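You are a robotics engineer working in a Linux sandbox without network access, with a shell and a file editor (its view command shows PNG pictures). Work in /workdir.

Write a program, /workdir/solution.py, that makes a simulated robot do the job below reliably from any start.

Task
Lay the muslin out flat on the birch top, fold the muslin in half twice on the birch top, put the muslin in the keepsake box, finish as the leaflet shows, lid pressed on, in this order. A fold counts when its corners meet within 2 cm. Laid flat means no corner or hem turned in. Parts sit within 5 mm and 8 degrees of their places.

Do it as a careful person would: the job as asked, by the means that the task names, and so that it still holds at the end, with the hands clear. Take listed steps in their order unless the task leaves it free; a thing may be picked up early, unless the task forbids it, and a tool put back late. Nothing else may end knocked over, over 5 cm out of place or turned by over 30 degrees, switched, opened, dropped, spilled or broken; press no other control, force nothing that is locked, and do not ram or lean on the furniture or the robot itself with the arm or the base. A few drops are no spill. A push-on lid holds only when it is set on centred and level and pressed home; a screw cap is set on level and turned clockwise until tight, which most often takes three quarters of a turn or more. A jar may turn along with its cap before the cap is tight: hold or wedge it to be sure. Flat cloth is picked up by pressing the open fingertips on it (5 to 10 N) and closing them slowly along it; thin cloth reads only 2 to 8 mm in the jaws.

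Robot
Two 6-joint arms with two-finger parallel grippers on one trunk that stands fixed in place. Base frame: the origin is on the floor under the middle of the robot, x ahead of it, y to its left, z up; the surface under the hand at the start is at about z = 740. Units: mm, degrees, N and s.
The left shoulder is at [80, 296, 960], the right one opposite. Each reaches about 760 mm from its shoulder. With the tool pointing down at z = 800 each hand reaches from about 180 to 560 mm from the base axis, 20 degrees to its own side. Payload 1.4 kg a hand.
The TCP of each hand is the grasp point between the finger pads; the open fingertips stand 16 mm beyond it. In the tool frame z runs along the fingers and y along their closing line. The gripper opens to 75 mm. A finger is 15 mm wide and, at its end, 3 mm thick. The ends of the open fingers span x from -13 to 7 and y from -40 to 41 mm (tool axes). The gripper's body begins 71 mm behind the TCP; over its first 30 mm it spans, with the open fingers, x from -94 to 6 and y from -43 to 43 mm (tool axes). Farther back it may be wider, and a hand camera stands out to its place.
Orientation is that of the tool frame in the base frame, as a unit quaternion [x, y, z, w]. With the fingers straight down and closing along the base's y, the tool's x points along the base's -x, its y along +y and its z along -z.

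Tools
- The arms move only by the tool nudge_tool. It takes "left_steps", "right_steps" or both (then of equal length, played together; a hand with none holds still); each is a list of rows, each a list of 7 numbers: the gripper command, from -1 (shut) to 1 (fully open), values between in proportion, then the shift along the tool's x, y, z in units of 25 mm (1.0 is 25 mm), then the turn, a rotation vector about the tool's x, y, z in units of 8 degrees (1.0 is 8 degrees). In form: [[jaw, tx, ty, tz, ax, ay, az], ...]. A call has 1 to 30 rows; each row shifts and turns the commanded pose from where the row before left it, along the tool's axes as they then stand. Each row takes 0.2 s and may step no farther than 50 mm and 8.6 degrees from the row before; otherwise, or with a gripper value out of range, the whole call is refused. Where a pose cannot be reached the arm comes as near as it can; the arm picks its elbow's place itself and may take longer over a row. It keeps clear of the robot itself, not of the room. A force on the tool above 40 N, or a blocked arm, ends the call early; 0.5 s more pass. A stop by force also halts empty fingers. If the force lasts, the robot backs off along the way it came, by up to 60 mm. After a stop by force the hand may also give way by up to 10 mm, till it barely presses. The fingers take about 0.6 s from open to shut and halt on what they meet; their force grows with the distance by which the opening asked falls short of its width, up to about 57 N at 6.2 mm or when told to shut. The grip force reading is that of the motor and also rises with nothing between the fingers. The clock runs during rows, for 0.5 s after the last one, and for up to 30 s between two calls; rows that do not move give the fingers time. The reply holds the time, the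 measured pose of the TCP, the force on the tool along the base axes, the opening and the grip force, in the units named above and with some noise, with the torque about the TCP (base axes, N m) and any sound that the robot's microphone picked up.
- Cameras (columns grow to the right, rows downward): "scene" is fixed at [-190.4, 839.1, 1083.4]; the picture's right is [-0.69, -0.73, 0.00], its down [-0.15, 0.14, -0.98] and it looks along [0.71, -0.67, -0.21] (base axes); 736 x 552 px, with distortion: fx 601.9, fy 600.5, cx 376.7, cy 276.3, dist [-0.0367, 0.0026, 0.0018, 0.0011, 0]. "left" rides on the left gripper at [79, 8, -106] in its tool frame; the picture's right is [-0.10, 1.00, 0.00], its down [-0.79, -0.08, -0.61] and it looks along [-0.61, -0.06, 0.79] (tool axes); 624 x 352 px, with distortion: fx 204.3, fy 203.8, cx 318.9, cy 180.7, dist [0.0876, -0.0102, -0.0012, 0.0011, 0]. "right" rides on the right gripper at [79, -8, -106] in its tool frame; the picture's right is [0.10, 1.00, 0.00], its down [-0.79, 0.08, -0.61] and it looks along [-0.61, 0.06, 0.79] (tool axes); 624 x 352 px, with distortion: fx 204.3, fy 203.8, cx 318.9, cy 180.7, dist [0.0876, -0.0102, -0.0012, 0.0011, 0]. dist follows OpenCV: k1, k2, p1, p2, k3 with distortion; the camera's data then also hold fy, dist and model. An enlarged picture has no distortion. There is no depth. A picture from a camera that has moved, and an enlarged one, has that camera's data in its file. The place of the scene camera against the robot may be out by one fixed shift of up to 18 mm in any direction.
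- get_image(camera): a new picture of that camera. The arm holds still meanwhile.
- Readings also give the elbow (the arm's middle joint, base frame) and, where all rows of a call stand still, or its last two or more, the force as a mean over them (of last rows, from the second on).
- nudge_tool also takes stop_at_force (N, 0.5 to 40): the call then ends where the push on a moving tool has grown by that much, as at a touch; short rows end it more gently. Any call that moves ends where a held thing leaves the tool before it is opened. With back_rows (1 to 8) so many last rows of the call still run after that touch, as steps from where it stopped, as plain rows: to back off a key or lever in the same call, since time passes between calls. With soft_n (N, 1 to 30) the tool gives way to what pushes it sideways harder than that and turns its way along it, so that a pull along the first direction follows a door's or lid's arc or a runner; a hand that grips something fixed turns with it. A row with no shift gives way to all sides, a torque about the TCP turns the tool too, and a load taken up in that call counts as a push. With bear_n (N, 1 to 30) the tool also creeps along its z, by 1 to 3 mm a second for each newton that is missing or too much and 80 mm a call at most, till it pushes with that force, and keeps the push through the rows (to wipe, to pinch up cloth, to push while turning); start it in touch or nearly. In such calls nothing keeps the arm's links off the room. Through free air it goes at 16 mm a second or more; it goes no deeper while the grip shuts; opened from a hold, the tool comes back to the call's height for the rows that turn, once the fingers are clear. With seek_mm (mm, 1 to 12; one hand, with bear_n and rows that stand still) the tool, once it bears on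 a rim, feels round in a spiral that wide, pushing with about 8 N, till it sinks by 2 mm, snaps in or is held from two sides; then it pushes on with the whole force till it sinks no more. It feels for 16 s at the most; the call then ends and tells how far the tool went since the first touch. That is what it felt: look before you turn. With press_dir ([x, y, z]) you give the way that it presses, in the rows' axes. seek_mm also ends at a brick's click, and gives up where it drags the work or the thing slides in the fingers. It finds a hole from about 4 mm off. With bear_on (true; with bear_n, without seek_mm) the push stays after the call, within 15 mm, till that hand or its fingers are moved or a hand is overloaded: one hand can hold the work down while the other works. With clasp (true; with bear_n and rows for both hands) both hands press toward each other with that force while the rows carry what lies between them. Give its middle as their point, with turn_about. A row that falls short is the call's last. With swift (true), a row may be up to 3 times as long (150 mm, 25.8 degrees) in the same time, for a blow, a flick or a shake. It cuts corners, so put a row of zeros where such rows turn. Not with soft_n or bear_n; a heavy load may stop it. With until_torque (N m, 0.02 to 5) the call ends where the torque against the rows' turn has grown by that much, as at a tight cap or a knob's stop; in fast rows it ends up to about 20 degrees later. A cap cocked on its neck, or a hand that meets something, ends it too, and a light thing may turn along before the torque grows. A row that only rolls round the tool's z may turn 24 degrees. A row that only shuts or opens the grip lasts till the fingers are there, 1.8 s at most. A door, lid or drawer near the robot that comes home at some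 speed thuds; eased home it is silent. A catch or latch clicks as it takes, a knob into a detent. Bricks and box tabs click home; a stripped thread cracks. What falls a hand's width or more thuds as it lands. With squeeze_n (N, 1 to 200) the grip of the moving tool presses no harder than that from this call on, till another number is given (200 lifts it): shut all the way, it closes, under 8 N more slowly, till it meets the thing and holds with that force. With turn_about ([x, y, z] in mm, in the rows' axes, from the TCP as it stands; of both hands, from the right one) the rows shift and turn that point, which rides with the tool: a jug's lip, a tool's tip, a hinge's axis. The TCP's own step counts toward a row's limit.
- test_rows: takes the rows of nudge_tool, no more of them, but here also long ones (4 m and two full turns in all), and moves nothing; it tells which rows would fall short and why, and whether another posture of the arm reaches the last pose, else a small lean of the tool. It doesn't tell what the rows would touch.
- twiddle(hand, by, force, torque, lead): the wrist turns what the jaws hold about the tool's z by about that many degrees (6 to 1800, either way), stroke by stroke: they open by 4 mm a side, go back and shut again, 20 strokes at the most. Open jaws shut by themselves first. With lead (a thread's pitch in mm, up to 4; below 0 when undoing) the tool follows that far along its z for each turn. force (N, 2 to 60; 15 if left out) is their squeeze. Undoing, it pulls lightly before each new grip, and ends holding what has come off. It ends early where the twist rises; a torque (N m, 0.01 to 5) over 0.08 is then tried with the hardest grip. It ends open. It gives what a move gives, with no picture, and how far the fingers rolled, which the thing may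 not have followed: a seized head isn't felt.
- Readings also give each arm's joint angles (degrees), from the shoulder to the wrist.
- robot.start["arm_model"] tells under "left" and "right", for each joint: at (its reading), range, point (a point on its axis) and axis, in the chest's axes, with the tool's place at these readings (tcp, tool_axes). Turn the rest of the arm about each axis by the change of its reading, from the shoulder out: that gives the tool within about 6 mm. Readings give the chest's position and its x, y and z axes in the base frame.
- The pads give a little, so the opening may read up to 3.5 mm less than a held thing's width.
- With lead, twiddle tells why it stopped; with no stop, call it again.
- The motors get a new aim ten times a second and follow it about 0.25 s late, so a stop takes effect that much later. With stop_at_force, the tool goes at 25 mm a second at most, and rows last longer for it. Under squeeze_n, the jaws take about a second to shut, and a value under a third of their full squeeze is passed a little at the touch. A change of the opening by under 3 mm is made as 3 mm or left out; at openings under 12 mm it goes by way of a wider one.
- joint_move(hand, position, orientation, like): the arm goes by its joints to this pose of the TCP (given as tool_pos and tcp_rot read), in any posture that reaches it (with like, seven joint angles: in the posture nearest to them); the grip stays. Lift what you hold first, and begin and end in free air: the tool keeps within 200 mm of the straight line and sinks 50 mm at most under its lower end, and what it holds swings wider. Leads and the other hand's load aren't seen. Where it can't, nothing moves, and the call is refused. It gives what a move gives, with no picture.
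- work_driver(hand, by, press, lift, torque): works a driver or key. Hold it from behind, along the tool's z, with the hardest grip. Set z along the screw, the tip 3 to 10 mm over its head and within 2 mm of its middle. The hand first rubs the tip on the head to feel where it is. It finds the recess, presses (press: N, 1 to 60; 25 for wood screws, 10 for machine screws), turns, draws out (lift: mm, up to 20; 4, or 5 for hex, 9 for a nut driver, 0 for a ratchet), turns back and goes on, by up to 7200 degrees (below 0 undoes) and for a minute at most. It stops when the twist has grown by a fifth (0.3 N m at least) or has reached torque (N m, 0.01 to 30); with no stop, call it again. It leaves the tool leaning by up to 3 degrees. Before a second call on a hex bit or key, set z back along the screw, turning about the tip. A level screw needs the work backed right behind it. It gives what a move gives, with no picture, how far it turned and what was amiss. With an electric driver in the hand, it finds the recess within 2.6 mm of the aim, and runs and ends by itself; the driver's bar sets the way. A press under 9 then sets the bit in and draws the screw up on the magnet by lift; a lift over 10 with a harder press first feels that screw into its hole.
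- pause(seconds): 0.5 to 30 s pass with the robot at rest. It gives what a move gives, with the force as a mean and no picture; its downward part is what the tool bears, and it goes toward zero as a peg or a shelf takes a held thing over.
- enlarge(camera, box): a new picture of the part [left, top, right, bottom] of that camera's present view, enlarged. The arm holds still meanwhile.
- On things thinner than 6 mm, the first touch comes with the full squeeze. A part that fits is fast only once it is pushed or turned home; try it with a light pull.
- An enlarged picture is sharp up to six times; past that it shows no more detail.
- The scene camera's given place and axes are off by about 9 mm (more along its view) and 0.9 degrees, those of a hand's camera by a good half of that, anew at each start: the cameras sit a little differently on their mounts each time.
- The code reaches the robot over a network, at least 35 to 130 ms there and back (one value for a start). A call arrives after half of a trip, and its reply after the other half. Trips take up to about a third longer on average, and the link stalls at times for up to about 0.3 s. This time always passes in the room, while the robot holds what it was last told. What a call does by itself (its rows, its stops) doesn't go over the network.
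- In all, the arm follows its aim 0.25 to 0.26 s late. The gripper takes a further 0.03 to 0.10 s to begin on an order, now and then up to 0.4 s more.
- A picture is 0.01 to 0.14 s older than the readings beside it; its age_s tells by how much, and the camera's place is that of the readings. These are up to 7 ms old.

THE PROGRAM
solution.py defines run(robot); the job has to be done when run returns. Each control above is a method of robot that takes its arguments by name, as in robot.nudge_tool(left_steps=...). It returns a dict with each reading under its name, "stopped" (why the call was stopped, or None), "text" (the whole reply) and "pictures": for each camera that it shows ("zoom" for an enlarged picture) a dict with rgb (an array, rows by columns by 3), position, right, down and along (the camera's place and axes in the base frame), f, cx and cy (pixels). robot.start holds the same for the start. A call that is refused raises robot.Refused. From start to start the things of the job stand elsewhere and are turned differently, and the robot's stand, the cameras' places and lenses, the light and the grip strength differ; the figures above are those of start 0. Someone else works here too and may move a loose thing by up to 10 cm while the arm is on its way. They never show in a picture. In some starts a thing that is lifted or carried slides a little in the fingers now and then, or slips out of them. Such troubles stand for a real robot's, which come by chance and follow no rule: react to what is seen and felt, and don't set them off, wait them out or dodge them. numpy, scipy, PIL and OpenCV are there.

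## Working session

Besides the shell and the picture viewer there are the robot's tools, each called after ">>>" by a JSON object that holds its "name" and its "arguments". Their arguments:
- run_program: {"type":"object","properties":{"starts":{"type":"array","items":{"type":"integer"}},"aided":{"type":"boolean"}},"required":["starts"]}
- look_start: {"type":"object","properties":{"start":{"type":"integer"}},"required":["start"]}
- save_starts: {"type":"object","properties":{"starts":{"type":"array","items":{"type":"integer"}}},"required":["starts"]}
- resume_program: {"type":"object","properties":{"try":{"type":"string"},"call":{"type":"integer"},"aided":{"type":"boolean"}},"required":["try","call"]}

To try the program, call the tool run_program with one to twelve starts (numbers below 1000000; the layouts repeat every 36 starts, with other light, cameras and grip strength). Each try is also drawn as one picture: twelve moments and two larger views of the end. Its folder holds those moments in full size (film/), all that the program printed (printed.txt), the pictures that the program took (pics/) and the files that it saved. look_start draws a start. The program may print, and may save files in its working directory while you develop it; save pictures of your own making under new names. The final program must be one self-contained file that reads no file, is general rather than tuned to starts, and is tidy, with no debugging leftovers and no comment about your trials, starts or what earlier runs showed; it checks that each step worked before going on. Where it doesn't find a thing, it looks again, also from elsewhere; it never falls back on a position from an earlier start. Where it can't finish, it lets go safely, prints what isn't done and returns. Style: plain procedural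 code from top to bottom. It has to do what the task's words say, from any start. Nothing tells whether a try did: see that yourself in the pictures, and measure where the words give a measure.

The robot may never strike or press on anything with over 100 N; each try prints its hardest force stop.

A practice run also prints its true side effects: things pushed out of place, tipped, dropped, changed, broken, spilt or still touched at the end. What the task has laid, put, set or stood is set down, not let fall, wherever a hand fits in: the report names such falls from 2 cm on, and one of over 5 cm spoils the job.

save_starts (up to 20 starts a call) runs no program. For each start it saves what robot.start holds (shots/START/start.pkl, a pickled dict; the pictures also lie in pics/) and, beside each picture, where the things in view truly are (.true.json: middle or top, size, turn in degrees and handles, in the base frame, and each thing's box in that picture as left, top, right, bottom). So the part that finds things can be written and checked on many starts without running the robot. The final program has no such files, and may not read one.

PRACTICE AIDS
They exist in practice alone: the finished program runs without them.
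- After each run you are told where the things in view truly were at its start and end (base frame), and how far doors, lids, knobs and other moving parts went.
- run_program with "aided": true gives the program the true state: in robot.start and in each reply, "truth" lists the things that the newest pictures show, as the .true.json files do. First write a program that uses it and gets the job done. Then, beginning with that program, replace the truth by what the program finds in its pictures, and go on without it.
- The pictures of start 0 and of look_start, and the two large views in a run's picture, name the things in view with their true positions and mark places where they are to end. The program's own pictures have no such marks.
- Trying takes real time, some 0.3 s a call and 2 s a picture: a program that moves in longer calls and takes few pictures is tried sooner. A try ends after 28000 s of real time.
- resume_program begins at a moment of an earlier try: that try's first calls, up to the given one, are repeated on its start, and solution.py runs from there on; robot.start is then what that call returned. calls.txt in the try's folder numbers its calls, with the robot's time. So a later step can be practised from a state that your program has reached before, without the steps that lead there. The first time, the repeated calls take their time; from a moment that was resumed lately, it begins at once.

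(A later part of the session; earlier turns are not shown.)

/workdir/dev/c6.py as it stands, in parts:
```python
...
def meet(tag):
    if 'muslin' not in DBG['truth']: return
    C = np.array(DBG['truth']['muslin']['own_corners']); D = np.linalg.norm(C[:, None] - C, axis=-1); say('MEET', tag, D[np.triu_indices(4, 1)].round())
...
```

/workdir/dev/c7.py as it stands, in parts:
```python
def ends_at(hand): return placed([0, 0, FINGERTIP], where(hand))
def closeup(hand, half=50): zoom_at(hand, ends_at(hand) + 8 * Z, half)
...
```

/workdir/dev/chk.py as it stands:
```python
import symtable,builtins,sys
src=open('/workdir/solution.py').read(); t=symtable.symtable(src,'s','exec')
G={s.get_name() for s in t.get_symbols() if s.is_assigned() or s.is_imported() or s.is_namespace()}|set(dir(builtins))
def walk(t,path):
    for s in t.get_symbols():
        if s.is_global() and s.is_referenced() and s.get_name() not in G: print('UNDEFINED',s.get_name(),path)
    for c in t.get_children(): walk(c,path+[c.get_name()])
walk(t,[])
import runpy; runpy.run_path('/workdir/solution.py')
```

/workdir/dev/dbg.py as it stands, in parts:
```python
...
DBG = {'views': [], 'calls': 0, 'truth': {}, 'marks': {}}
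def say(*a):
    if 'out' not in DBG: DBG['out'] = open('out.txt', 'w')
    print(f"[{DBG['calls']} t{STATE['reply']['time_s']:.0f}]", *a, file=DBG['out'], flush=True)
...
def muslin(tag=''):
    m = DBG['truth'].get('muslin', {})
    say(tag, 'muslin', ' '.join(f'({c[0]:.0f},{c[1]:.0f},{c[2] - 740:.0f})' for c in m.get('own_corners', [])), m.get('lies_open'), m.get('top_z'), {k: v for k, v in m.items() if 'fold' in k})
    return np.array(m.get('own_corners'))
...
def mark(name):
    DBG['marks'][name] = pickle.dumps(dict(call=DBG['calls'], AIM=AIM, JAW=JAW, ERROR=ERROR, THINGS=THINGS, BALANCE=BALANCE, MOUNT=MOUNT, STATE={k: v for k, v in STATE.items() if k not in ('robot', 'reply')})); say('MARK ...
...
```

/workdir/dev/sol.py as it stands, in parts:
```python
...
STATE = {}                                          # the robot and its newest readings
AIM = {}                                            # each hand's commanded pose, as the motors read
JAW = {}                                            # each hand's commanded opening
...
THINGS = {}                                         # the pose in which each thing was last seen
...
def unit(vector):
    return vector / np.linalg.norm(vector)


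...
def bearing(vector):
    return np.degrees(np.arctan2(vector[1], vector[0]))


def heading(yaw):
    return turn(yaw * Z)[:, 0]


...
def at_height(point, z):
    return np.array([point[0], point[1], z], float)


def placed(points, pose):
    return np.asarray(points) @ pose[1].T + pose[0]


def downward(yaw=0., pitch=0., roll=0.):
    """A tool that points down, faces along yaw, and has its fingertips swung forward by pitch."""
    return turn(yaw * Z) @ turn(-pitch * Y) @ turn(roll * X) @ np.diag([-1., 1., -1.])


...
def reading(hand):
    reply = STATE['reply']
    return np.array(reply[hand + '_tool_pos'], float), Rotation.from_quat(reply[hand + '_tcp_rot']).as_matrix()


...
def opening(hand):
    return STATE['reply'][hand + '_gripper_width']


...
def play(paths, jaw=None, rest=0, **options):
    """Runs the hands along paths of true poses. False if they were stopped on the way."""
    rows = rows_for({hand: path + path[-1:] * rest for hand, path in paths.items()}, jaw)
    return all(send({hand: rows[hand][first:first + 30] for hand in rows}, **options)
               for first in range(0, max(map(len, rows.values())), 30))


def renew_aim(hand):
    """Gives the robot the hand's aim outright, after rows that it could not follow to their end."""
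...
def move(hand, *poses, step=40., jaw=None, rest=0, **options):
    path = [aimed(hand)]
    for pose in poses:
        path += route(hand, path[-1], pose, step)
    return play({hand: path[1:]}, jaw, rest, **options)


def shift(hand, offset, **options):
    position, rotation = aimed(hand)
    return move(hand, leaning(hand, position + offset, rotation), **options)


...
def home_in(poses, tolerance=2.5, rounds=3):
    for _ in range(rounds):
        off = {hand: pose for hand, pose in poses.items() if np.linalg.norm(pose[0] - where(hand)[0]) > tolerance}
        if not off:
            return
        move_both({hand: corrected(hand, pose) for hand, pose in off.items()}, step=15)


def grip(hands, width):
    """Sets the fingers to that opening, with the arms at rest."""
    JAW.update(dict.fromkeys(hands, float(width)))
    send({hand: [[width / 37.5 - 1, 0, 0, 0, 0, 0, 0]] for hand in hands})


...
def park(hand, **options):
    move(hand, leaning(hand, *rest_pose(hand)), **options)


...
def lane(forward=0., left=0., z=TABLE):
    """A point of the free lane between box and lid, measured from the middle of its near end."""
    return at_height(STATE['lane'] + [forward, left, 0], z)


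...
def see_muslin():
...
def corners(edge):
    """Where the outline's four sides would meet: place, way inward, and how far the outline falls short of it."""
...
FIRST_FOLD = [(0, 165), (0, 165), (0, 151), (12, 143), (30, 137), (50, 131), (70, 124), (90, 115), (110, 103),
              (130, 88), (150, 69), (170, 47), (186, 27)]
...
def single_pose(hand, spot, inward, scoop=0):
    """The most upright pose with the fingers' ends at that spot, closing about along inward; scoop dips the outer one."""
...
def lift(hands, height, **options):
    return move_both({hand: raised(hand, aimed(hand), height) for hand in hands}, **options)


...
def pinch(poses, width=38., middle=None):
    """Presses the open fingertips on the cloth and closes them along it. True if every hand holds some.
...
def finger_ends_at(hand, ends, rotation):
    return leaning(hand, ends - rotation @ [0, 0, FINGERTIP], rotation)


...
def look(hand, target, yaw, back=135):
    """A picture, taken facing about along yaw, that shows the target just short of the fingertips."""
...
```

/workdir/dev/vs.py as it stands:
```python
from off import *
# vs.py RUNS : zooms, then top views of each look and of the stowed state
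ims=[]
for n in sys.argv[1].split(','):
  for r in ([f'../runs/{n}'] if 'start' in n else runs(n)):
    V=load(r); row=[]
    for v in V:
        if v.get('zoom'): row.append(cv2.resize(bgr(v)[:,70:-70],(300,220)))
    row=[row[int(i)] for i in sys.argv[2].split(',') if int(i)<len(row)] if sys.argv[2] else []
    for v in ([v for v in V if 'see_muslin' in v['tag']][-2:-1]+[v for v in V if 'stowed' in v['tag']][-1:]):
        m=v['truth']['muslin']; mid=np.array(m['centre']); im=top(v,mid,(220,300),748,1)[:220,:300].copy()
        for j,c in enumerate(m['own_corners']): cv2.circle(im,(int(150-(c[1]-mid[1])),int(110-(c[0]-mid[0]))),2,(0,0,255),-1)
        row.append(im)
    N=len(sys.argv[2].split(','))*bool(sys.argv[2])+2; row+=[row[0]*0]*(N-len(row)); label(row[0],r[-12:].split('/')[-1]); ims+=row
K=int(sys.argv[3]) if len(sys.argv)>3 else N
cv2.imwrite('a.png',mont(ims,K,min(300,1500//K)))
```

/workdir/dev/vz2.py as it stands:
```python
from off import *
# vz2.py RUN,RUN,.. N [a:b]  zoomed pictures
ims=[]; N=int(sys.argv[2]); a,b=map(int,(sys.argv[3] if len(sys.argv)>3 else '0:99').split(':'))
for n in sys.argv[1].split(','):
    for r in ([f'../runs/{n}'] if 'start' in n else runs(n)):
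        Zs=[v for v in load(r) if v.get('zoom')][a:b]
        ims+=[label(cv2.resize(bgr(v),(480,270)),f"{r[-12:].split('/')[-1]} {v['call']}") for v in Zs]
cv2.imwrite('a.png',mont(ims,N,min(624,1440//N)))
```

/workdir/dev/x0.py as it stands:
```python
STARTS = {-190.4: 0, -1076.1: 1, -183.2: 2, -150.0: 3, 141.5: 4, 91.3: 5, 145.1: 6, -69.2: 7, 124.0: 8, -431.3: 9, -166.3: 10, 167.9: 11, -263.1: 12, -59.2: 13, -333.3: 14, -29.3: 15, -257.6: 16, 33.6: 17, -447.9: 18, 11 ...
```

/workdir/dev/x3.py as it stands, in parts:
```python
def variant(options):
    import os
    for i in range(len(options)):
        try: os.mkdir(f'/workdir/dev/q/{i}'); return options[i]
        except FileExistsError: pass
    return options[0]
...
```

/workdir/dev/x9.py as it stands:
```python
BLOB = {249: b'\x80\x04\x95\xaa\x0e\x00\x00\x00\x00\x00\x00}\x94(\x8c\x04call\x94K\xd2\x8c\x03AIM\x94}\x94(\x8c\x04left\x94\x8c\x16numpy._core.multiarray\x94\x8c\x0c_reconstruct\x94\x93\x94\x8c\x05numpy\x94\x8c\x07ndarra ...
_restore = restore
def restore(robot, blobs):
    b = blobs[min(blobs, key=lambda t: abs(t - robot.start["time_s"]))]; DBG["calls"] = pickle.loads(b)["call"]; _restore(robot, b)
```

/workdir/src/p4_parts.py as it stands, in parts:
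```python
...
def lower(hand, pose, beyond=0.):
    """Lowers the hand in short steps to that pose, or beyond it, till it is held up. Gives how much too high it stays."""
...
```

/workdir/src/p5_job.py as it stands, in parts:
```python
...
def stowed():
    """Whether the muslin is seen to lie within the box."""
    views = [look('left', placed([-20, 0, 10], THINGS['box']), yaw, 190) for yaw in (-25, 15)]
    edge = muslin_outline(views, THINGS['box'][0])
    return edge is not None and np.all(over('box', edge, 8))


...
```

View /workdir/dev/a.png

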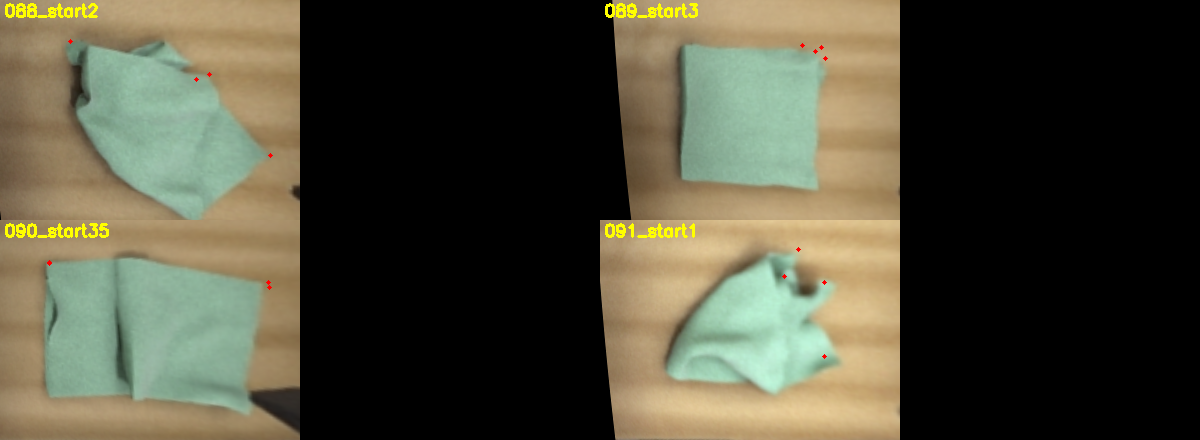

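```bash
cd /workdir
grep -n "def lower" -A14 src/p4_parts.py; cat src/p5_job.py; cat dev/mk.sh; cat dev/res.py
cat > dev/e54.py <<'E'
def tips_to(p, yaw, pitch=0, roll=0): return finger_ends_at('left', np.array(p, float), downward(yaw, pitch, roll))
def main(robot):
    restore(robot, BLOB); v = variant(VARIANTS); say('variant', v); d, lift_by, z, zs, ds = v
    views, edge = see_muslin(); meet('start'); found = corners(edge)
    near, far = ((found[e, 'left'][0] + found[e, 'right'][0]) / 2 for e in (-1, 1)); ahead = unit(far - near); yaw = bearing(ahead); along = heading(yaw + 90)
    park('right'); pose = single_pose('left', near + d * ahead, along)
    pinch({'left': pose}, 46); closeup('left', 110)
    shift('left', (lift_by - 14) * Z, step=12, rest=1); closeup('left', 150); muslin('tent')
    grip(['left'], 46); closeup('left', 150)
    spot = (near + far) / 2
    move('left', tips_to(spot + lift_by * Z, yaw), tips_to(spot + (z + 12) * Z, yaw), step=12); home_in({'left': tips_to(spot + (z + 12) * Z, yaw)}, 1.5); lower('left', tips_to(spot + z * Z, yaw))
    grip(['left'], 0); say('   second', opening('left'), ends_at('left') - spot)
    way = [(0, 60), (-10, 100), (-40, 140), (-80, 165)] + [(run - 80, h) for run, h in FIRST_FOLD]
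    play({'left': [tips_to(spot + r * along + (h - 16) * Z, yaw) for r, h in way[:5]]}, rest=2); closeup('left', 250); muslin('hung'); say('   w', opening('left'))
    play({'left': [tips_to(spot + r * along + (h - 16) * Z, yaw) for r, h in way[5:]]}); back = ends_at('left'); say('   released at', back)
    grip(['left'], 30); lift(['left'], 100, step=20)
    DBG['meet'] = 'twice'; views, edge = see_muslin(); mark('twice')
    found = corners(edge); near, far = found[-1, 'left'][0], found[1, 'left'][0]; yaw = bearing(far - near); along = heading(yaw + 90); spot = (near + far) / 2 - ds * along
    say('   crease', (near + far) / 2, yaw); park('right')
    move('left', tips_to(spot + 80 * Z, yaw), tips_to(spot + (zs + 14) * Z, yaw), jaw=46); home_in({'left': tips_to(spot + (zs + 14) * Z, yaw)}, 1.5); lower('left', tips_to(spot + zs * Z, yaw)); closeup('left', 110)
    grip(['left'], 0); say('   third', opening('left'), ends_at('left') - spot)
    play({'left': [tips_to(spot + r * along + h * Z, yaw) for r, h in ((0, 20), (-5, 45), (-15, 75), (-30, 105), (-40, 135), (-40, 165))]}, rest=2); closeup('left', 250); muslin('hung'); say('   w', opening('left'))
    box = THINGS['box']; yaw = bearing(box[1][:, 0])
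    move('left', *[tips_to(placed([-15, y, h], box), yaw) for y, h in ((-170, 190), (-110, 190), (-70, 175), (-40, 150), (-15, 120), (10, 90), (30, 60), (45, 35), (55, 18))], step=22); muslin('laid')
    grip(['left'], 30); lift(['left'], 110, step=20)
    stowed()
VARIANTS = [(4, 35, 4, 3, 8), (4, 30, 4, 3, 12), (4, 42, 5, 3, 4), (6, 35, 3, 3, 8)]
E
bash dev/mk.sh x1 x3 c5 c6 c7 x9 e54; rm -rf dev/q; mkdir dev/q; chmod 777 dev/q
```

```text
170:def lower(hand, pose, beyond=0.):
171-    """Lowers the hand in short steps to that pose, or beyond it, till it is held up. Gives how much too high it stays."""
172-    before = where(hand)[0][2], aimed(hand)[0][2]
173-    while aimed(hand)[0][2] > before[1] - 13:
174-        z = where(hand)[0][2]
175-        rest = z - pose[0][2] + beyond
176-        step = min(rest, np.clip(rest - 30, 4, 12))
177-        if rest < 1.5 or not move(hand, corrected(hand, (at_height(pose[0], z - step), pose[1])), step=8):
178-            break
179-        if where(hand)[0][2] < before[0] - 2:
180-            before = where(hand)[0][2], aimed(hand)[0][2]
181-    return where(hand)[0][2] - pose[0][2]
182-
183-
184-def holds(hand):


# ---------------------------------------------------------------- the job

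def slide_box(spot):
    """Draws the box along the table to that spot by its right wall."""
    for attempt in range(4):
        if not locate('left', 'box'):
            break
        position, rotation = THINGS['box'] = THINGS['box'][0], seat('lid')[1]
        if distance(position, spot) < 12 and abs(bearing(rotation[:, 0])) < 4:
            park('left')
            return
        grasp = pitched('left', placed([-10, -102, 52], THINGS['box']), bearing(rotation[:, 0]))
        move('left', raised('left', grasp, 100), raised('left', grasp, 40), jaw=30)
        if lower('left', grasp) < 8:
            grip(['left'], 0)
            note_grasp('left', THINGS['box'])
            goal = hand_for((spot, np.eye(3)))
            move('left', corrected('left', goal, 1), step=15)
            home_in({'left': goal}, 3, 2)
            THINGS['box'] = upright((at_height(in_hand('left')[0], TABLE), in_hand('left')[1]))
            grip(['left'], 30)
        lift(['left'], 60)
    raise RuntimeError('the box could not be moved')


def clear_lane():
    """Moves the lid to the right and the box to the left, which leaves room for the muslin between them."""
    home = STATE['home'][0]
    STATE['middle'] = np.array([max(home[0] - 25, 320), max(home[1] - 315, -20), TABLE])
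    for name in ('tray', 'tin', 'brick'):
        if not locate('right', name):
            raise RuntimeError(f'the {name} was not found')
    x = max(home[0] - 65, 265)
    y = max([home[1] - 560] + [THINGS[name][0][1] + 148 for name in ('tin', 'brick') if THINGS[name][0][0] < x + 146])
    bring('lid', np.array([x, y, TABLE + 5]))
    tray_end = placed([[x, y, 0] for x in (-28, 28) for y in (-100, 100)], THINGS['tray'])[:, 1].max()
    STATE['lane'] = np.array([max(home[0] - 105, 255), max(home[1] - 225, tray_end + 170), TABLE])
    slide_box(home + 110 * Y)


def folded(edge, folds):
    """Whether the outline is that of the muslin folded in half so many times, with its corners together."""
    size = np.array([MUSLIN / 2, MUSLIN / folds])
    excess = rectangle(edge)[1] - size
    return np.all((excess > -20) & (excess < 22)) and spread(edge) > .4 / folds


def stowed():
    """Whether the muslin is seen to lie within the box."""
    views = [look('left', placed([-20, 0, 10], THINGS['box']), yaw, 190) for yaw in (-25, 15)]
    edge = muslin_outline(views, THINGS['box'][0])
    return edge is not None and np.all(over('box', edge, 8))


def pack_muslin():
    """Lays the muslin flat, folds it twice and puts it in the box. A step that spoils it sends it back to the start."""
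    for _ in range(3):
        edge = flatten()
        fold_once(edge)
        edge = see_muslin()[1]
        for _ in range(3):
            if folded(edge, 1):
                fold_again(edge)
                edge = see_muslin()[1]
        for _ in range(3):
            if folded(edge, 2):
                if stow_muslin(edge) and stowed():
                    return
                edge = see_muslin()[1]
    raise RuntimeError('the muslin could not be folded and put in the box')


def withdraw():
    """Sets down whatever a hand holds, and takes both hands clear."""
    for hand in HANDS:
        if JAW[hand] == 0 and opening(hand) > 8:
            lower(hand, (at_height(where(hand)[0], TABLE + FINGERTIP), where(hand)[1]))
        grip([hand], 75)
        lift([hand], 100)
        park(hand)


def run(robot):
    to_do = ['muslin', 'tray', 'tin', 'brick', 'lid']
    begin(robot)
    try:
        calibrate()
        STATE['home'] = THINGS['box']
        clear_lane()
        pack_muslin()
        to_do.remove('muslin')
        park('right')
        slide_box(STATE['home'][0])
        while to_do:
            put_in_place(to_do[0])
            to_do.pop(0)
        print('Done: the muslin is folded, the box is packed and its lid is pressed on.')
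    except (RuntimeError, robot.Refused) as trouble:
        print(f'Stopped, because {trouble}. Not in place: {", ".join(to_do) or "the box"}.')
        withdraw()
cd /workdir; cat src/p[1-8]*.py > dev/sol.py; F=""; for n in "$@"; do F="$F dev/$n.py"; done; cat dev/sol.py dev/dbg.py dev/x0.py $F > solution.py; python3 dev/chk.py; date
import pickle,sys,re
# res.py RUN_startN [MARK] | res.py RUN_startN:MARK RUN_startN:MARK ...
M=lambda r:pickle.load(open(f'/workdir/runs/{r}/log.pkl','rb'))['marks']
A=sys.argv[1:]
if len(A)==2 and ':' not in A[0]: A=[':'.join(A)]
if ':' not in A[0]: print({k:pickle.loads(v)['call'] for k,v in M(A[0]).items()}); sys.exit()
out={}
for a in A:
    r,m=a.split(':'); b=M(r)[m]; t=int(re.findall(r' t(\d+)\] MARK '+m+r'\n',open(f'/workdir/runs/{r}/out.txt').read())[-1])
    assert all(abs(t-u)>0 for u in out),'same time'; out[t]=b; print(a,'call',pickle.loads(b)['call'],'t',t)
open('/workdir/dev/x9.py','w').write(f'BLOB = {out!r}\n_restore = restore\ndef restore(robot, blobs):\n    b = blobs[min(blobs, key=lambda t: abs(t - robot.start["time_s"]))]; DBG["calls"] = pickle.loads(b)["call"]; _restore(robot, b)\n')
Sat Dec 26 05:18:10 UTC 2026
```

>>> {"name": "resume_program", "arguments": {"try": "075_start2", "call": 210, "aided": true}}

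```text
start 2: the program ran to its end; ended at 314 s after 55 calls; force stops 0; side effects: none; picture: runs/092_start2/film.png
truly, at the start (base frame, mm): muslin middle [455.0, 46.0, 760.0], its own corners [[371.0, 82.0, 749.0], [409.0, -1.0, 741.0], [529.0, 8.0, 742.0], [467.0, 124.0, 741.0]], 22% lying open; birch top top [536.0, -5.0, 740.0], turned -90.0 degrees; keepsake box inside top [375.0, 315.0, 744.0], turned -90.0 degrees; little tray middle [561.0, -171.0, 756.0], turned -114.0 degrees; tooth tin middle [568.0, -422.0, 756.0], turned 80.0 degrees; toy brick middle [460.0, -394.0, 758.0], turned -90.0 degrees; keepsake lid middle [348.0, -226.0, 769.0], turned 95.0 degrees; keepsake box middle [375.0, 315.0, 775.0], turned -90.0 degrees; lid board middle [440.0, -275.0, 743.0], turned -90.0 degrees
truly, at the end (base frame, mm): muslin middle [358.0, 435.0, 748.0], its own corners [[441.0, 388.0, 745.0], [426.0, 367.0, 745.0], [416.0, 371.0, 746.0], [414.0, 373.0, 745.0]], 28% lying open; birch top top [536.0, -5.0, 740.0], turned -90.0 degrees; keepsake box inside top [377.0, 423.0, 744.0], turned -90.0 degrees; little tray middle [561.0, -171.0, 756.0], turned -114.0 degrees; tooth tin middle [568.0, -422.0, 756.0], turned 81.0 degrees; toy brick middle [460.0, -394.0, 758.0], turned -90.0 degrees; keepsake lid middle [313.0, -242.0, 768.0], turned 90.0 degrees; keepsake box middle [377.0, 423.0, 775.0], turned -90.0 degrees; lid board middle [440.0, -275.0, 743.0], turned -90.0 degrees; leaflet middle [749.0, 470.0, 873.0], turned -90.0 degrees
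truly, parts that move: room light switch slides from 0 (shut) to 4 (open) mm: -0 at the start, -0 to -0 on the way, -0 at the end
```

>>> {"name": "resume_program", "arguments": {"try": "075_start3", "call": 234, "aided": true}}

```text
start 3: the program ran to its end; ended at 346 s after 57 calls; force stops 0; side effects: none; picture: runs/093_start3/film.png
truly, at the start (base frame, mm): muslin middle [482.0, 32.0, 761.0], its own corners [[398.0, 53.0, 746.0], [441.0, -11.0, 741.0], [567.0, 3.0, 741.0], [490.0, 116.0, 741.0]], 23% lying open; birch top top [536.0, -5.0, 740.0], turned -90.0 degrees; keepsake box inside top [375.0, 315.0, 744.0], turned -90.0 degrees; little tray middle [563.0, -213.0, 756.0], turned -88.0 degrees; tooth tin middle [542.0, -375.0, 758.0], turned -169.0 degrees; toy brick middle [612.0, -378.0, 755.0], turned 0.0 degrees; keepsake lid middle [381.0, -191.0, 769.0], turned -14.0 degrees; room light switch middle [300.0, -483.0, 1150.0], slid to -0.0 (shut 0.0, open 4.0); keepsake box middle [375.0, 315.0, 775.0], turned -90.0 degrees; lid board middle [438.0, -248.0, 743.0], turned -88.0 degrees
truly, at the end (base frame, mm): muslin middle [343.0, 350.0, 780.0], its own corners [[339.0, 319.0, 741.0], [419.0, 292.0, 749.0], [435.0, 441.0, 749.0], [368.0, 324.0, 761.0]], 32% lying open; birch top top [536.0, -5.0, 740.0], turned -90.0 degrees; keepsake box inside top [378.0, 424.0, 744.0], turned -90.0 degrees; little tray middle [563.0, -213.0, 756.0], turned -88.0 degrees; tooth tin middle [542.0, -375.0, 758.0], turned -169.0 degrees; toy brick middle [612.0, -378.0, 755.0], turned 0.0 degrees; keepsake lid middle [311.0, -242.0, 769.0], turned 0.0 degrees; keepsake box middle [378.0, 424.0, 775.0], turned -90.0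 degrees; room light switch middle [300.0, -483.0, 1150.0], slid to -0.0 (shut 0.0, open 4.0); lid board middle [438.0, -248.0, 743.0], turned -88.0 degrees; leaflet middle [749.0, 470.0, 873.0], turned -90.0 degrees
truly, parts that move: room light switch slides from 0 (shut) to 4 (open) mm: -0 at the start, -0 to -0 on the way, -0 at the end; pink kit box left lid wing turns from 90 (shut) to 0 (open) degrees: 0 at the start, 0 to 0 on the way, 0 at the end; pink kit box lid turns from 90 (shut) to 0 (open) degrees: -0 at the start, -0 to -0 on the way, -0 at the end; pink kit box lid flap turns from 90 (shut) to 0 (open) degrees: 0 at the start, 0 to 0 on the way, 0 at the end
```

>>> {"name": "resume_program", "arguments": {"try": "075_start35", "call": 307, "aided": true}}

```text
start 35: the program ran to its end; ended at 426 s after 59 calls; force stops 0; side effects: none; picture: runs/094_start35/film.png
truly, at the start (base frame, mm): muslin middle [454.0, 30.0, 763.0], its own corners [[376.0, 71.0, 746.0], [406.0, -23.0, 741.0], [516.0, -47.0, 756.0], [452.0, 115.0, 752.0]], 20% lying open; birch top top [536.0, -5.0, 740.0], turned -90.0 degrees; keepsake box inside top [375.0, 315.0, 744.0], turned -90.0 degrees; little tray middle [566.0, -232.0, 756.0], turned -89.0 degrees; tooth tin middle [583.0, -402.0, 758.0], turned -150.0 degrees; toy brick middle [373.0, -413.0, 756.0], turned 175.0 degrees; keepsake lid middle [392.0, -242.0, 769.0], turned -89.0 degrees; room light switch middle [300.0, -483.0, 1150.0], slid to -0.0 (shut 0.0, open 4.0); keepsake box middle [375.0, 315.0, 775.0], turned -90.0 degrees; lid board middle [441.0, -266.0, 743.0], turned -89.0 degrees
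truly, at the end (base frame, mm): muslin middle [342.0, 394.0, 758.0], its own corners [[307.0, 325.0, 817.0], [389.0, 336.0, 800.0], [403.0, 363.0, 745.0], [392.0, 363.0, 745.0]], 27% lying open; birch top top [536.0, -5.0, 740.0], turned -90.0 degrees; keepsake box inside top [378.0, 422.0, 744.0], turned -90.0 degrees; little tray middle [566.0, -232.0, 756.0], turned -89.0 degrees; tooth tin middle [583.0, -403.0, 758.0], turned -150.0 degrees; toy brick middle [373.0, -413.0, 756.0], turned 175.0 degrees; keepsake lid middle [310.0, -241.0, 769.0], turned -90.0 degrees; keepsake box middle [378.0, 422.0, 775.0], turned -90.0 degrees; room light switch middle [300.0, -483.0, 1150.0], slid to -0.0 (shut 0.0, open 4.0); lid board middle [441.0, -266.0, 743.0], turned -89.0 degrees; leaflet middle [749.0, 470.0, 873.0], turned -90.0 degrees
truly, parts that move: room light switch slides from 0 (shut) to 4 (open) mm: -0 at the start, -0 to -0 on the way, -0 at the end
```

>>> {"name": "resume_program", "arguments": {"try": "075_start1", "call": 253, "aided": true}}

```text
start 1: the program ran to its end; ended at 389 s after 59 calls; force stops 0; side effects: none; picture: runs/095_start1/film.png
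truly, at the start (base frame, mm): muslin middle [498.0, 35.0, 757.0], its own corners [[409.0, 68.0, 747.0], [444.0, -17.0, 741.0], [557.0, -56.0, 743.0], [523.0, 100.0, 742.0]], 26% lying open; birch top top [536.0, -5.0, 740.0], turned -90.0 degrees; keepsake box inside top [375.0, 315.0, 744.0], turned -90.0 degrees; little tray middle [573.0, -213.0, 756.0], turned -110.0 degrees; tooth tin middle [591.0, -372.0, 758.0], turned -119.0 degrees; toy brick middle [407.0, -381.0, 758.0], turned 104.0 degrees; keepsake lid middle [345.0, -224.0, 769.0], turned -7.0 degrees; keepsake box middle [375.0, 315.0, 775.0], turned -90.0 degrees; lid board middle [435.0, -260.0, 743.0], turned -91.0 degrees
truly, at the end (base frame, mm): muslin middle [363.0, 442.0, 751.0], its own corners [[441.0, 422.0, 747.0], [428.0, 385.0, 745.0], [426.0, 368.0, 748.0], [422.0, 371.0, 745.0]], 25% lying open; birch top top [536.0, -5.0, 740.0], turned -90.0 degrees; keepsake box inside top [376.0, 424.0, 744.0], turned -89.0 degrees; little tray middle [573.0, -213.0, 756.0], turned -110.0 degrees; tooth tin middle [591.0, -372.0, 758.0], turned -119.0 degrees; toy brick middle [407.0, -381.0, 758.0], turned 104.0 degrees; keepsake lid middle [313.0, -235.0, 769.0], turned 1.0 degrees; keepsake box middle [376.0, 424.0, 775.0], turned -89.0 degrees; lid board middle [435.0, -260.0, 743.0], turned -91.0 degrees; leaflet middle [749.0, 470.0, 873.0], turned -90.0 degrees
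truly, parts that move: pink kit box left side turns from 90 (shut) to 0 (open) degrees: -0 at the start, -0 to -0 on the way, -0 at the end; pink kit box left back ear turns from 90 (shut) to 0 (open) degrees: 0 at the start, 0 to 0 on the way, 0 at the end; pink kit box left front ear turns from 90 (shut) to 0 (open) degrees: -0 at the start, -0 to -0 on the way, -0 at the end; pink kit box left lid wing turns from 90 (shut) to 0 (open) degrees: 0 at the start, 0 to 0 on the way, 0 at the end; pink kit box back wall turns from 90 (shut) to 0 (open) degrees: -0 at the start, -0 to -0 on the way, -0 at the end; pink kit box lid turns from 90 (shut) to 0 (open) degrees: -0 at the start, -0 to -0 on the way, -0 at the end
```

```bash
cd /workdir && for r in runs/09[2-5]_*; do echo == $r; grep -E "variant|pinch|second|third|MEET|tent|hung|  w |laid|in muslin|look|!!|Error" $r/out.txt | grep -v MARK | cut -c1-150; done; cd dev; python3 vs.py 092,093,094,095 1,2,4,5
```

```text
== runs/092_start2
[210 t249] variant (4, 35, 4, 3, 8)
[213 t250] look 6 muslin (438,228,7) (432,-45,2) (416,-45,3) (434,227,5) 0.5 767.0 {}
[213 t250] MEET start [273. 274.   5.  16. 272. 273.]
[221 t268]   pinch True [(1.7, 54.9), (74.8, 0.1)] (array([308.,  95., 756.]), -2, 0)
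[226 t269] tent muslin (416,225,7) (403,-42,2) (389,-39,2) (411,221,4) 0.45 778.0 {}
[236 t278]    second 2.0 [0.2 0.5 2.7]
[239 t280] hung muslin (428,41,29) (416,-1,28) (403,4,27) (407,31,26) 0.08 903.0 {}
[239 t280]    w 2.0
[245 t289] look 7 muslin (442,88,1) (428,75,3) (419,78,3) (422,80,1) 0.26 766.0 {}
[245 t289] MEET twice [19. 25. 22.  9.  8.  4.]
[255 t300]    third 2.3 [0.5 0.3 2.5]
[258 t303] hung muslin (431,192,33) (422,153,33) (411,156,35) (407,181,31) 0.09 910.0 {}
[258 t303]    w 2.3
[259 t308] laid muslin (441,388,5) (426,368,5) (416,371,6) (414,373,5) 0.25 775.0 {}
[265 t314] in muslin (441,388,5) (426,367,5) (416,371,6) (414,373,5) 0.28 766.0 {}
[265 t314] MEET stowed [26. 30. 31. 11. 13.  3.]
== runs/093_start3
[234 t282] variant (4, 30, 4, 3, 12)
[237 t283] look 7 muslin (432,221,1) (426,-53,1) (429,-53,10) (433,212,10) 0.49 759.0 {}
[237 t283] MEET start [274. 274.  13.   9. 265. 265.]
[245 t297]   pinch True [(1.7, 56.2), (74.9, 0.2)] (array([306.,  84., 756.]), -1, 0)
[250 t298] tent muslin (417,219,1) (406,-46,1) (407,-46,11) (415,212,11) 0.46 770.0 {}
[261 t309]    second 1.7 [ 1.  -0.2  2.8]
[264 t311] hung muslin (371,107,1) (420,-62,3) (416,-3,27) (408,17,28) 0.2 904.0 {}
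[264 t311]    w 1.7
[270 t320] look 8 muslin (355,137,1) (423,-17,1) (435,70,2) (425,71,0) 0.3 773.0 {}
[270 t320] MEET twice [168. 104.  96.  88.  88.  10.]
[281 t332]    third 1.7 [-0.1  0.9  2.2]
[284 t334] hung muslin (351,146,1) (438,12,5) (426,110,94) (398,169,4) 0.24 907.0 {}
[284 t334]    w 1.7
[285 t339] laid muslin (339,319,1) (418,289,11) (437,433,9) (367,324,20) 0.32 826.0 {}
[291 t346] in muslin (339,319,1) (419,292,9) (435,441,9) (368,324,21) 0.32 825.0 {}
[291 t346] MEET stowed [ 85. 155.  36. 150.  61. 135.]
== runs/094_start35
[307 t359] variant (4, 42, 5, 3, 4)
[310 t360] look 9 muslin (435,218,4) (409,-56,1) (415,-57,4) (438,218,5) 0.49 765.0 {}
[310 t360] MEET start [275. 276.   3.   7. 276. 276.]
[318 t374]   pinch True [(1.8, 34.2), (74.8, 0.1)] (array([300.,  92., 756.]), -5, 0)
[323 t375] tent muslin (415,213,3) (379,-51,1) (382,-50,4) (413,217,4) 0.46 783.0 {}
[335 t386]    second 1.6 [-1.9  2.4  4.9]
[338 t388] hung muslin (351,106,7) (376,-61,1) (404,12,25) (397,36,24) 0.2 904.0 {}
[338 t388]    w 1.6
[344 t398] look 10 muslin (368,126,1) (341,-2,1) (422,60,6) (406,65,1) 0.28 785.0 {}
[344 t398] MEET twice [131.  85.  72. 102.  93.  17.]
[356 t411]    third 1.8 [ 3.5 -1.1  4. ]
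[359 t413] hung muslin (385,194,5) (355,29,1) (415,165,37) (421,170,40) 0.15 916.0 {}
[359 t413]    w 1.8
[360 t418] laid muslin (315,316,86) (393,332,78) (403,363,5) (392,362,5) 0.24 826.0 {}
[366 t426] in muslin (307,325,77) (389,336,60) (403,363,5) (392,363,5) 0.27 817.0 {}
[366 t426] MEET stowed [ 84. 126. 118.  63.  61.  11.]
== runs/095_start1
[253 t315] variant (6, 35, 3, 3, 8)
[256 t316] look 8 muslin (434,229,1) (437,-42,1) (430,-46,3) (429,230,1) 0.5 754.0 {}
[256 t316] MEET start [271. 275.   5.   8. 272. 276.]
[264 t333]   pinch True [(3.3, 6.0), (75.0, 0.1)] (array([305.,  92., 756.]), 1, 0)
[269 t335] tent muslin (417,225,1) (411,-36,1) (408,-41,3) (415,226,1) 0.46 778.0 {}
[281 t350]    second 2.4 [-1.6  1.4  2.2]
[284 t352] hung muslin (426,32,41) (417,23,40) (416,17,21) (409,40,27) 0.07 915.0 {}
[284 t352]    w 2.4
[290 t361] look 9 muslin (432,105,3) (418,88,1) (416,73,3) (414,80,1) 0.26 766.0 {}
[290 t361] MEET twice [22. 36. 31. 15.  9.  8.]
[302 t374]    third 2.1 [-2.8  0.9  2.9]
[305 t377] hung muslin (425,167,48) (413,162,50) (413,154,31) (407,173,31) 0.07 921.0 {}
[305 t377]    w 2.1
[306 t382] laid muslin (441,422,7) (429,385,5) (427,368,8) (422,371,5) 0.23 785.0 {}
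[312 t389] in muslin (441,422,7) (428,385,5) (426,368,8) (422,371,5) 0.25 783.0 {}
[312 t389] MEET stowed [39. 56. 54. 17. 15.  6.]
```

View /workdir/dev/a.png

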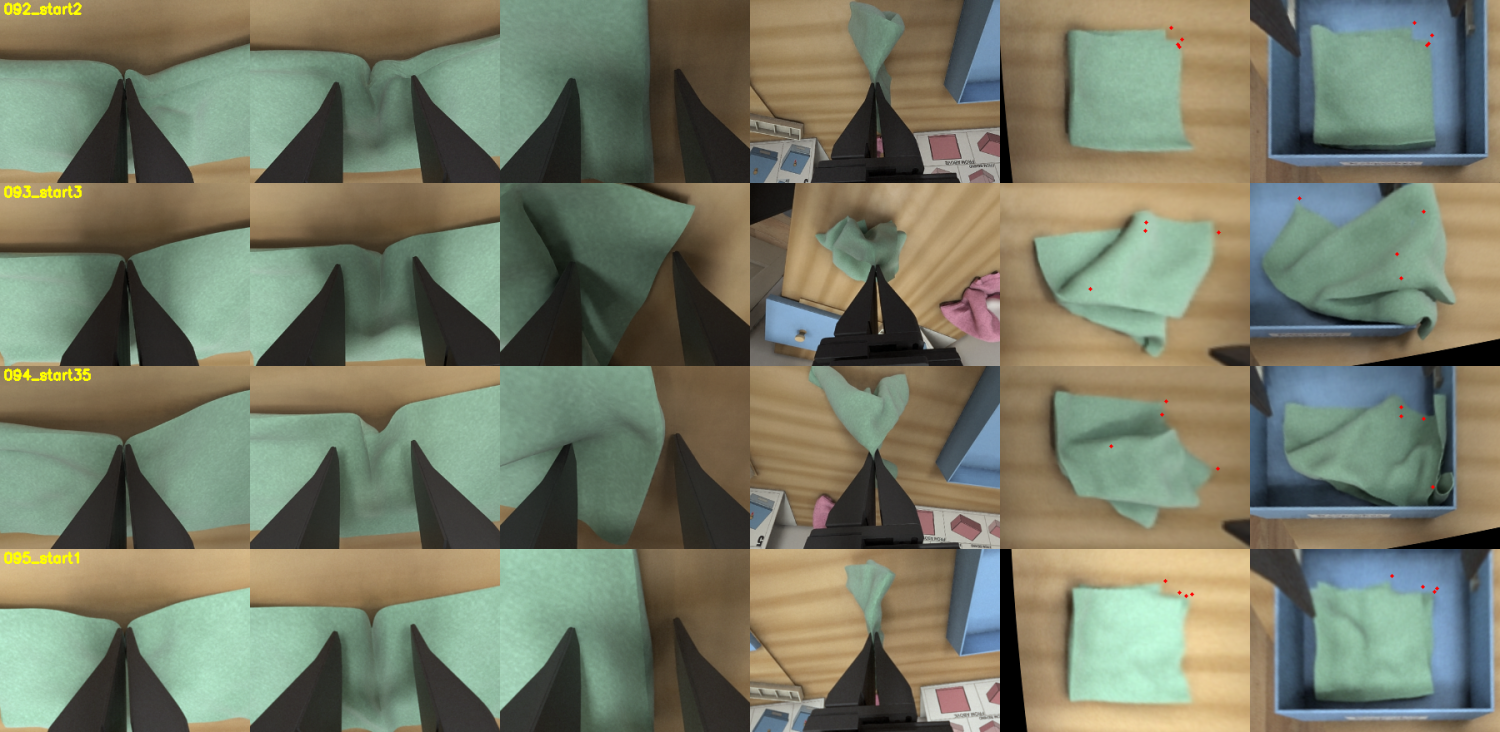

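```bash
cd /workdir
cat > dev/e55.py <<'E'
def tips_to(p, yaw, pitch=0, roll=0): return finger_ends_at('left', np.array(p, float), downward(yaw, pitch, roll))
def trial(spot, yaw, force, w, mode):
    move('left', tips_to(spot + 60 * Z, yaw), tips_to(spot + 14 * Z, yaw), jaw=w); home_in({'left': tips_to(spot + 14 * Z, yaw)}, 2); lower('left', tips_to(spot + 4 * Z, yaw))
    R = STATE['robot']; row = lambda w: [w / 37.5 - 1, 0, 0, 0, 0, 0, 0]; before = np.array(DBG['truth']['muslin']['own_corners'])
    if mode == 'steps': STATE['reply'] = R.nudge_tool(left_steps=[row(w)] * 10 + [row(x) for x in np.r_[np.linspace(w, 12, min(int((w - 12) / 3.1), 17) + 1)[1:], 0, 0]], bear_n=force)
    else:
        STATE['reply'] = R.nudge_tool(left_steps=[row(w)] * 12, bear_n=force); say('     z', ends_at('left')[2] - 740)
        STATE['reply'] = R.nudge_tool(left_steps=[row(0)] * 10, bear_n=force, squeeze_n=mode); say('     w', opening('left'))
        STATE['reply'] = R.nudge_tool(left_steps=[row(0)] * 2, squeeze_n=200)
    JAW['left'] = 0; say('  TRIAL', force, w, mode, 'w', opening('left'), 'z %.1f' % (ends_at('left')[2] - 740))
    shift('left', 30 * Z, step=10, rest=1); closeup('left', 200); say('      z %.1f' % (ends_at('left')[2] - 740), 'w', opening('left'), (np.array(DBG['truth']['muslin']['own_corners']) - before).tolist())
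    grip(['left'], 40); shift('left', 60 * Z); AIM['left'] = reading('left'); renew_aim('left')
def main(robot):
    restore(robot, BLOB); v = variant(VARIANTS); say('variant', v); park('right')
    for k, t in zip((0, .33, -.33), v):
        views = [look('left', lane(100, 0), 0, 200)]; C = np.array(DBG['truth']['muslin']['own_corners']); l, r = at_height(C[0], 740), at_height(C[1], 740)
        along = unit(l - r); yaw = bearing(along) - 90
        trial((l + r) / 2 + k * 270 * along - 60 * heading(yaw), yaw, *t)
VARIANTS = [[(7, 46, 'steps'), (2, 46, 'steps'), (18, 46, 'steps')], [(7, 70, 'steps'), (7, 46, 7), (7, 46, 25)], [(2, 70, 'steps'), (28, 60, 'steps'), (2, 46, 7)]]
E
bash dev/mk.sh x1 x3 c5 c6 c7 x9 e55; rm -rf dev/q; mkdir dev/q; chmod 777 dev/q; grep -n "^def look" -A12 src/p2_see.py
```

```text
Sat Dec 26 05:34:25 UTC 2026
```

>>> {"name": "resume_program", "arguments": {"try": "075_start1", "call": 253, "aided": true}}

```text
start 1: the program ran to its end; ended at 379 s after 46 calls; force stops 0; side effects: none; picture: runs/096_start1/film.png
truly, at the start (base frame, mm): muslin middle [498.0, 35.0, 757.0], its own corners [[409.0, 68.0, 747.0], [444.0, -17.0, 741.0], [557.0, -56.0, 743.0], [523.0, 100.0, 742.0]], 26% lying open; birch top top [536.0, -5.0, 740.0], turned -90.0 degrees; keepsake box inside top [375.0, 315.0, 744.0], turned -90.0 degrees; little tray middle [573.0, -213.0, 756.0], turned -110.0 degrees; tooth tin middle [591.0, -372.0, 758.0], turned -119.0 degrees; toy brick middle [407.0, -381.0, 758.0], turned 104.0 degrees; keepsake lid middle [345.0, -224.0, 769.0], turned -7.0 degrees; keepsake box middle [375.0, 315.0, 775.0], turned -90.0 degrees; lid board middle [435.0, -260.0, 743.0], turned -91.0 degrees
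truly, at the end (base frame, mm): muslin middle [359.0, 94.0, 744.0], its own corners [[419.0, 222.0, 741.0], [412.0, -27.0, 742.0], [413.0, -40.0, 745.0], [418.0, 223.0, 741.0]], 46% lying open; birch top top [536.0, -5.0, 740.0], turned -90.0 degrees; little tray middle [573.0, -213.0, 756.0], turned -110.0 degrees; tooth tin middle [591.0, -372.0, 758.0], turned -119.0 degrees; toy brick middle [407.0, -381.0, 758.0], turned 104.0 degrees; keepsake lid middle [313.0, -235.0, 769.0], turned 1.0 degrees; lid board middle [435.0, -260.0, 743.0], turned -91.0 degrees; pink baby t-shirt middle [741.0, 88.0, 770.0], its own corners (two of the hem, then the upper outer ends) [[681.0, 52.0, 742.0], [722.0, 73.0, 741.0], [817.0, 38.0, 744.0], [698.0, 179.0, 741.0]], the middle of its top edge [816.0, 132.0, 749.0], 24% lying open; keepsake box middle [376.0, 424.0, 775.0], turned -89.0 degrees; pink kit box left front ear middle [529.0, -24.0, 411.0], turned to -0.0 degrees (shut 90.0, open 0.0); pink kit box left side middle [529.0, 68.0, 411.0], turned to -0.0 degrees (shut 90.0, open 0.0); pink kit box left back ear middle [530.0, 159.0, 411.0], turned to 0.0 degrees (shut 90.0, open 0.0)
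truly, parts that move: pink kit box left side turns from 90 (shut) to 0 (open) degrees: -0 at the start, -0 to -0 on the way, -0 at the end; pink kit box left back ear turns from 90 (shut) to 0 (open) degrees: 0 at the start, 0 to 0 on the way, 0 at the end; pink kit box left front ear turns from 90 (shut) to 0 (open) degrees: -0 at the start, -0 to -0 on the way, -0 at the end; pink kit box left lid wing turns from 90 (shut) to 0 (open) degrees: 0 at the start, 0 to 0 on the way, 0 at the end; pink kit box back wall turns from 90 (shut) to 0 (open) degrees: -0 at the start, -0 to -0 on the way, -0 at the end; pink kit box front wall turns from 90 (shut) to 0 (open) degrees: -0 at the start, -0 to -0 on the way, -0 at the end; pink kit box lid turns from 90 (shut) to 0 (open) degrees: -0 at the start, -0 to -0 on the way, -0 at the end; pink kit box wall top turns from 90 (shut) to 0 (open) degrees: -0 at the start, -0 to -0 on the way, -0 at the end
```

>>> {"name": "resume_program", "arguments": {"try": "075_start3", "call": 234, "aided": true}}

```text
start 3: the program ran to its end; ended at 350 s after 47 calls; force stops 0; side effects: none; picture: runs/097_start3/film.png
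truly, at the start (base frame, mm): muslin middle [482.0, 32.0, 761.0], its own corners [[398.0, 53.0, 746.0], [441.0, -11.0, 741.0], [567.0, 3.0, 741.0], [490.0, 116.0, 741.0]], 23% lying open; birch top top [536.0, -5.0, 740.0], turned -90.0 degrees; keepsake box inside top [375.0, 315.0, 744.0], turned -90.0 degrees; little tray middle [563.0, -213.0, 756.0], turned -88.0 degrees; tooth tin middle [542.0, -375.0, 758.0], turned -169.0 degrees; toy brick middle [612.0, -378.0, 755.0], turned 0.0 degrees; keepsake lid middle [381.0, -191.0, 769.0], turned -14.0 degrees; room light switch middle [300.0, -483.0, 1150.0], slid to -0.0 (shut 0.0, open 4.0); keepsake box middle [375.0, 315.0, 775.0], turned -90.0 degrees; lid board middle [438.0, -248.0, 743.0], turned -88.0 degrees
truly, at the end (base frame, mm): muslin middle [366.0, 92.0, 745.0], its own corners [[426.0, 208.0, 747.0], [424.0, -32.0, 741.0], [425.0, -35.0, 748.0], [413.0, 187.0, 750.0]], 43% lying open; birch top top [536.0, -5.0, 740.0], turned -90.0 degrees; keepsake box inside top [378.0, 424.0, 744.0], turned -90.0 degrees; little tray middle [563.0, -213.0, 756.0], turned -88.0 degrees; tooth tin middle [542.0, -375.0, 758.0], turned -169.0 degrees; toy brick middle [612.0, -378.0, 755.0], turned 0.0 degrees; keepsake lid middle [311.0, -242.0, 769.0], turned 0.0 degrees; room light switch middle [300.0, -483.0, 1150.0], slid to -0.0 (shut 0.0, open 4.0); lid board middle [438.0, -248.0, 743.0], turned -88.0 degrees; pink baby t-shirt middle [741.0, 88.0, 770.0], its own corners (two of the hem, then the upper outer ends) [[681.0, 52.0, 742.0], [722.0, 73.0, 741.0], [817.0, 38.0, 744.0], [698.0, 179.0, 741.0]], the middle of its top edge [816.0, 132.0, 749.0], 24% lying open; keepsake box middle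 [378.0, 424.0, 775.0], turned -90.0 degrees
truly, parts that move: room light switch slides from 0 (shut) to 4 (open) mm: -0 at the start, -0 to -0 on the way, -0 at the end; pink kit box left lid wing turns from 90 (shut) to 0 (open) degrees: 0 at the start, 0 to 0 on the way, 0 at the end; pink kit box lid turns from 90 (shut) to 0 (open) degrees: -0 at the start, -0 to -0 on the way, -0 at the end
```

>>> {"name": "resume_program", "arguments": {"try": "075_start35", "call": 307, "aided": true}}

```text
start 35: the program ran to its end; ended at 426 s after 44 calls; force stops 0; side effects: none; picture: runs/098_start35/film.png
truly, at the start (base frame, mm): muslin middle [454.0, 30.0, 763.0], its own corners [[376.0, 71.0, 746.0], [406.0, -23.0, 741.0], [516.0, -47.0, 756.0], [452.0, 115.0, 752.0]], 20% lying open; birch top top [536.0, -5.0, 740.0], turned -90.0 degrees; keepsake box inside top [375.0, 315.0, 744.0], turned -90.0 degrees; little tray middle [566.0, -232.0, 756.0], turned -89.0 degrees; tooth tin middle [583.0, -402.0, 758.0], turned -150.0 degrees; toy brick middle [373.0, -413.0, 756.0], turned 175.0 degrees; keepsake lid middle [392.0, -242.0, 769.0], turned -89.0 degrees; room light switch middle [300.0, -483.0, 1150.0], slid to -0.0 (shut 0.0, open 4.0); keepsake box middle [375.0, 315.0, 775.0], turned -90.0 degrees; lid board middle [441.0, -266.0, 743.0], turned -89.0 degrees
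truly, at the end (base frame, mm): muslin middle [371.0, 84.0, 745.0], its own corners [[446.0, 193.0, 741.0], [404.0, -39.0, 741.0], [399.0, -48.0, 741.0], [445.0, 194.0, 743.0]], 42% lying open; birch top top [536.0, -5.0, 740.0], turned -90.0 degrees; keepsake box inside top [378.0, 422.0, 744.0], turned -90.0 degrees; little tray middle [566.0, -232.0, 756.0], turned -89.0 degrees; tooth tin middle [583.0, -403.0, 758.0], turned -150.0 degrees; toy brick middle [373.0, -413.0, 756.0], turned 175.0 degrees; keepsake lid middle [310.0, -241.0, 769.0], turned -90.0 degrees; room light switch middle [300.0, -483.0, 1150.0], slid to -0.0 (shut 0.0, open 4.0); lid board middle [441.0, -266.0, 743.0], turned -89.0 degrees; pink baby t-shirt middle [741.0, 88.0, 770.0], its own corners (two of the hem, then the upper outer ends) [[681.0, 52.0, 742.0], [722.0, 73.0, 741.0], [817.0, 38.0, 744.0], [698.0, 179.0, 741.0]], the middle of its top edge [816.0, 132.0, 749.0], 24% lying open; keepsake box middle [378.0, 422.0, 775.0], turned -90.0 degrees
truly, parts that move: room light switch slides from 0 (shut) to 4 (open) mm: -0 at the start, -0 to -0 on the way, -0 at the end; pink kit box lid flap turns from 90 (shut) to 0 (open) degrees: 0 at the start, 0 to 0 on the way, 0 at the end
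```

```bash
cd /workdir && for r in runs/09[6-8]_*; do echo == $r; cut -c1-190 $r/out.txt; done; cd dev; python3 vz2.py 096,097,098 3
```

```text
== runs/096_start1
[253 t315] variant [(7, 46, 'steps'), (2, 46, 'steps'), (18, 46, 'steps')]
[262 t336]   TRIAL 7 46 steps w 2.4 z 0.4
[265 t338]       z 2.5 w 2.4 [[-13.0, -13.0, 0.0], [-11.0, 27.0, 0.0], [-12.0, 13.0, 1.0], [-15.0, -12.0, 1.0]]
[276 t354]   TRIAL 2 46 steps w 7.5 z 0.7
[279 t356]       z 15.7 w 7.5 [[-12.0, -10.0, 8.0], [0.0, 5.0, 0.0], [4.0, 7.0, 0.0], [-3.0, 2.0, 3.0]]
[293 t374]   TRIAL 18 46 steps w 8.4 z -0.0
[296 t375]       z 1.7 w 8.4 [[9.0, -9.0, -3.0], [-16.0, 1.0, 7.0], [-12.0, 3.0, 6.0], [4.0, -11.0, -3.0]]
[299 t379] end; real 130
== runs/097_start3
[234 t282] variant [(7, 70, 'steps'), (7, 46, 7), (7, 46, 25)]
[243 t305]   TRIAL 7 70 steps w 3.0 z 0.1
[246 t306]       z 3.1 w 2.6 [[-2.0, -22.0, 0.0], [-1.0, 27.0, 0.0], [0.0, 29.0, 0.0], [-7.0, -26.0, 2.0]]
[257 t319]      z -0.3765648420102252
[258 t324]      w 7.9
[259 t326]   TRIAL 7 46 7 w 7.9 z -0.2
[262 t327]       z 7.2 w 2.3 [[-23.0, 3.0, 10.0], [0.0, 0.0, 0.0], [0.0, -1.0, 0.0], [-15.0, -15.0, 1.0]]
[273 t340]      z 1.0005864791223757
[274 t345]      w 2.0
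[275 t346]   TRIAL 7 46 25 w 2.0 z 0.4
[278 t347]       z 2.7 w 2.0 [[0.0, 0.0, 1.0], [-2.0, -2.0, 0.0], [-19.0, -12.0, -5.0], [0.0, 0.0, 0.0]]
[281 t350] end; real 135
== runs/098_start35
[307 t359] variant [(2, 70, 'steps'), (28, 60, 'steps'), (2, 46, 7)]
[316 t379]   TRIAL 2 70 steps w 2.3 z 0.5
[319 t381]       z 10.0 w 2.3 [[12.0, -41.0, -1.0], [4.0, 30.0, 0.0], [4.0, 31.0, -1.0], [9.0, -40.0, -1.0]]
[330 t401]   TRIAL 28 60 steps w 4.8 z -3.3
[333 t402]       z -1.2 w 4.6 [[-6.0, -6.0, 13.0], [0.0, -1.0, 0.0], [0.0, 0.0, 0.0], [-12.0, -11.0, 19.0]]
[343 t415]      z 1.353922235317782
[344 t420]      w 2.5
[345 t421]   TRIAL 2 46 7 w 2.1 z 0.9
[348 t422]       z 6.1 w 2.1 [[0.0, 9.0, 0.0], [-4.0, 13.0, 6.0], [-26.0, 0.0, -2.0], [0.0, 9.0, 0.0]]
[351 t426] end; real 159
```

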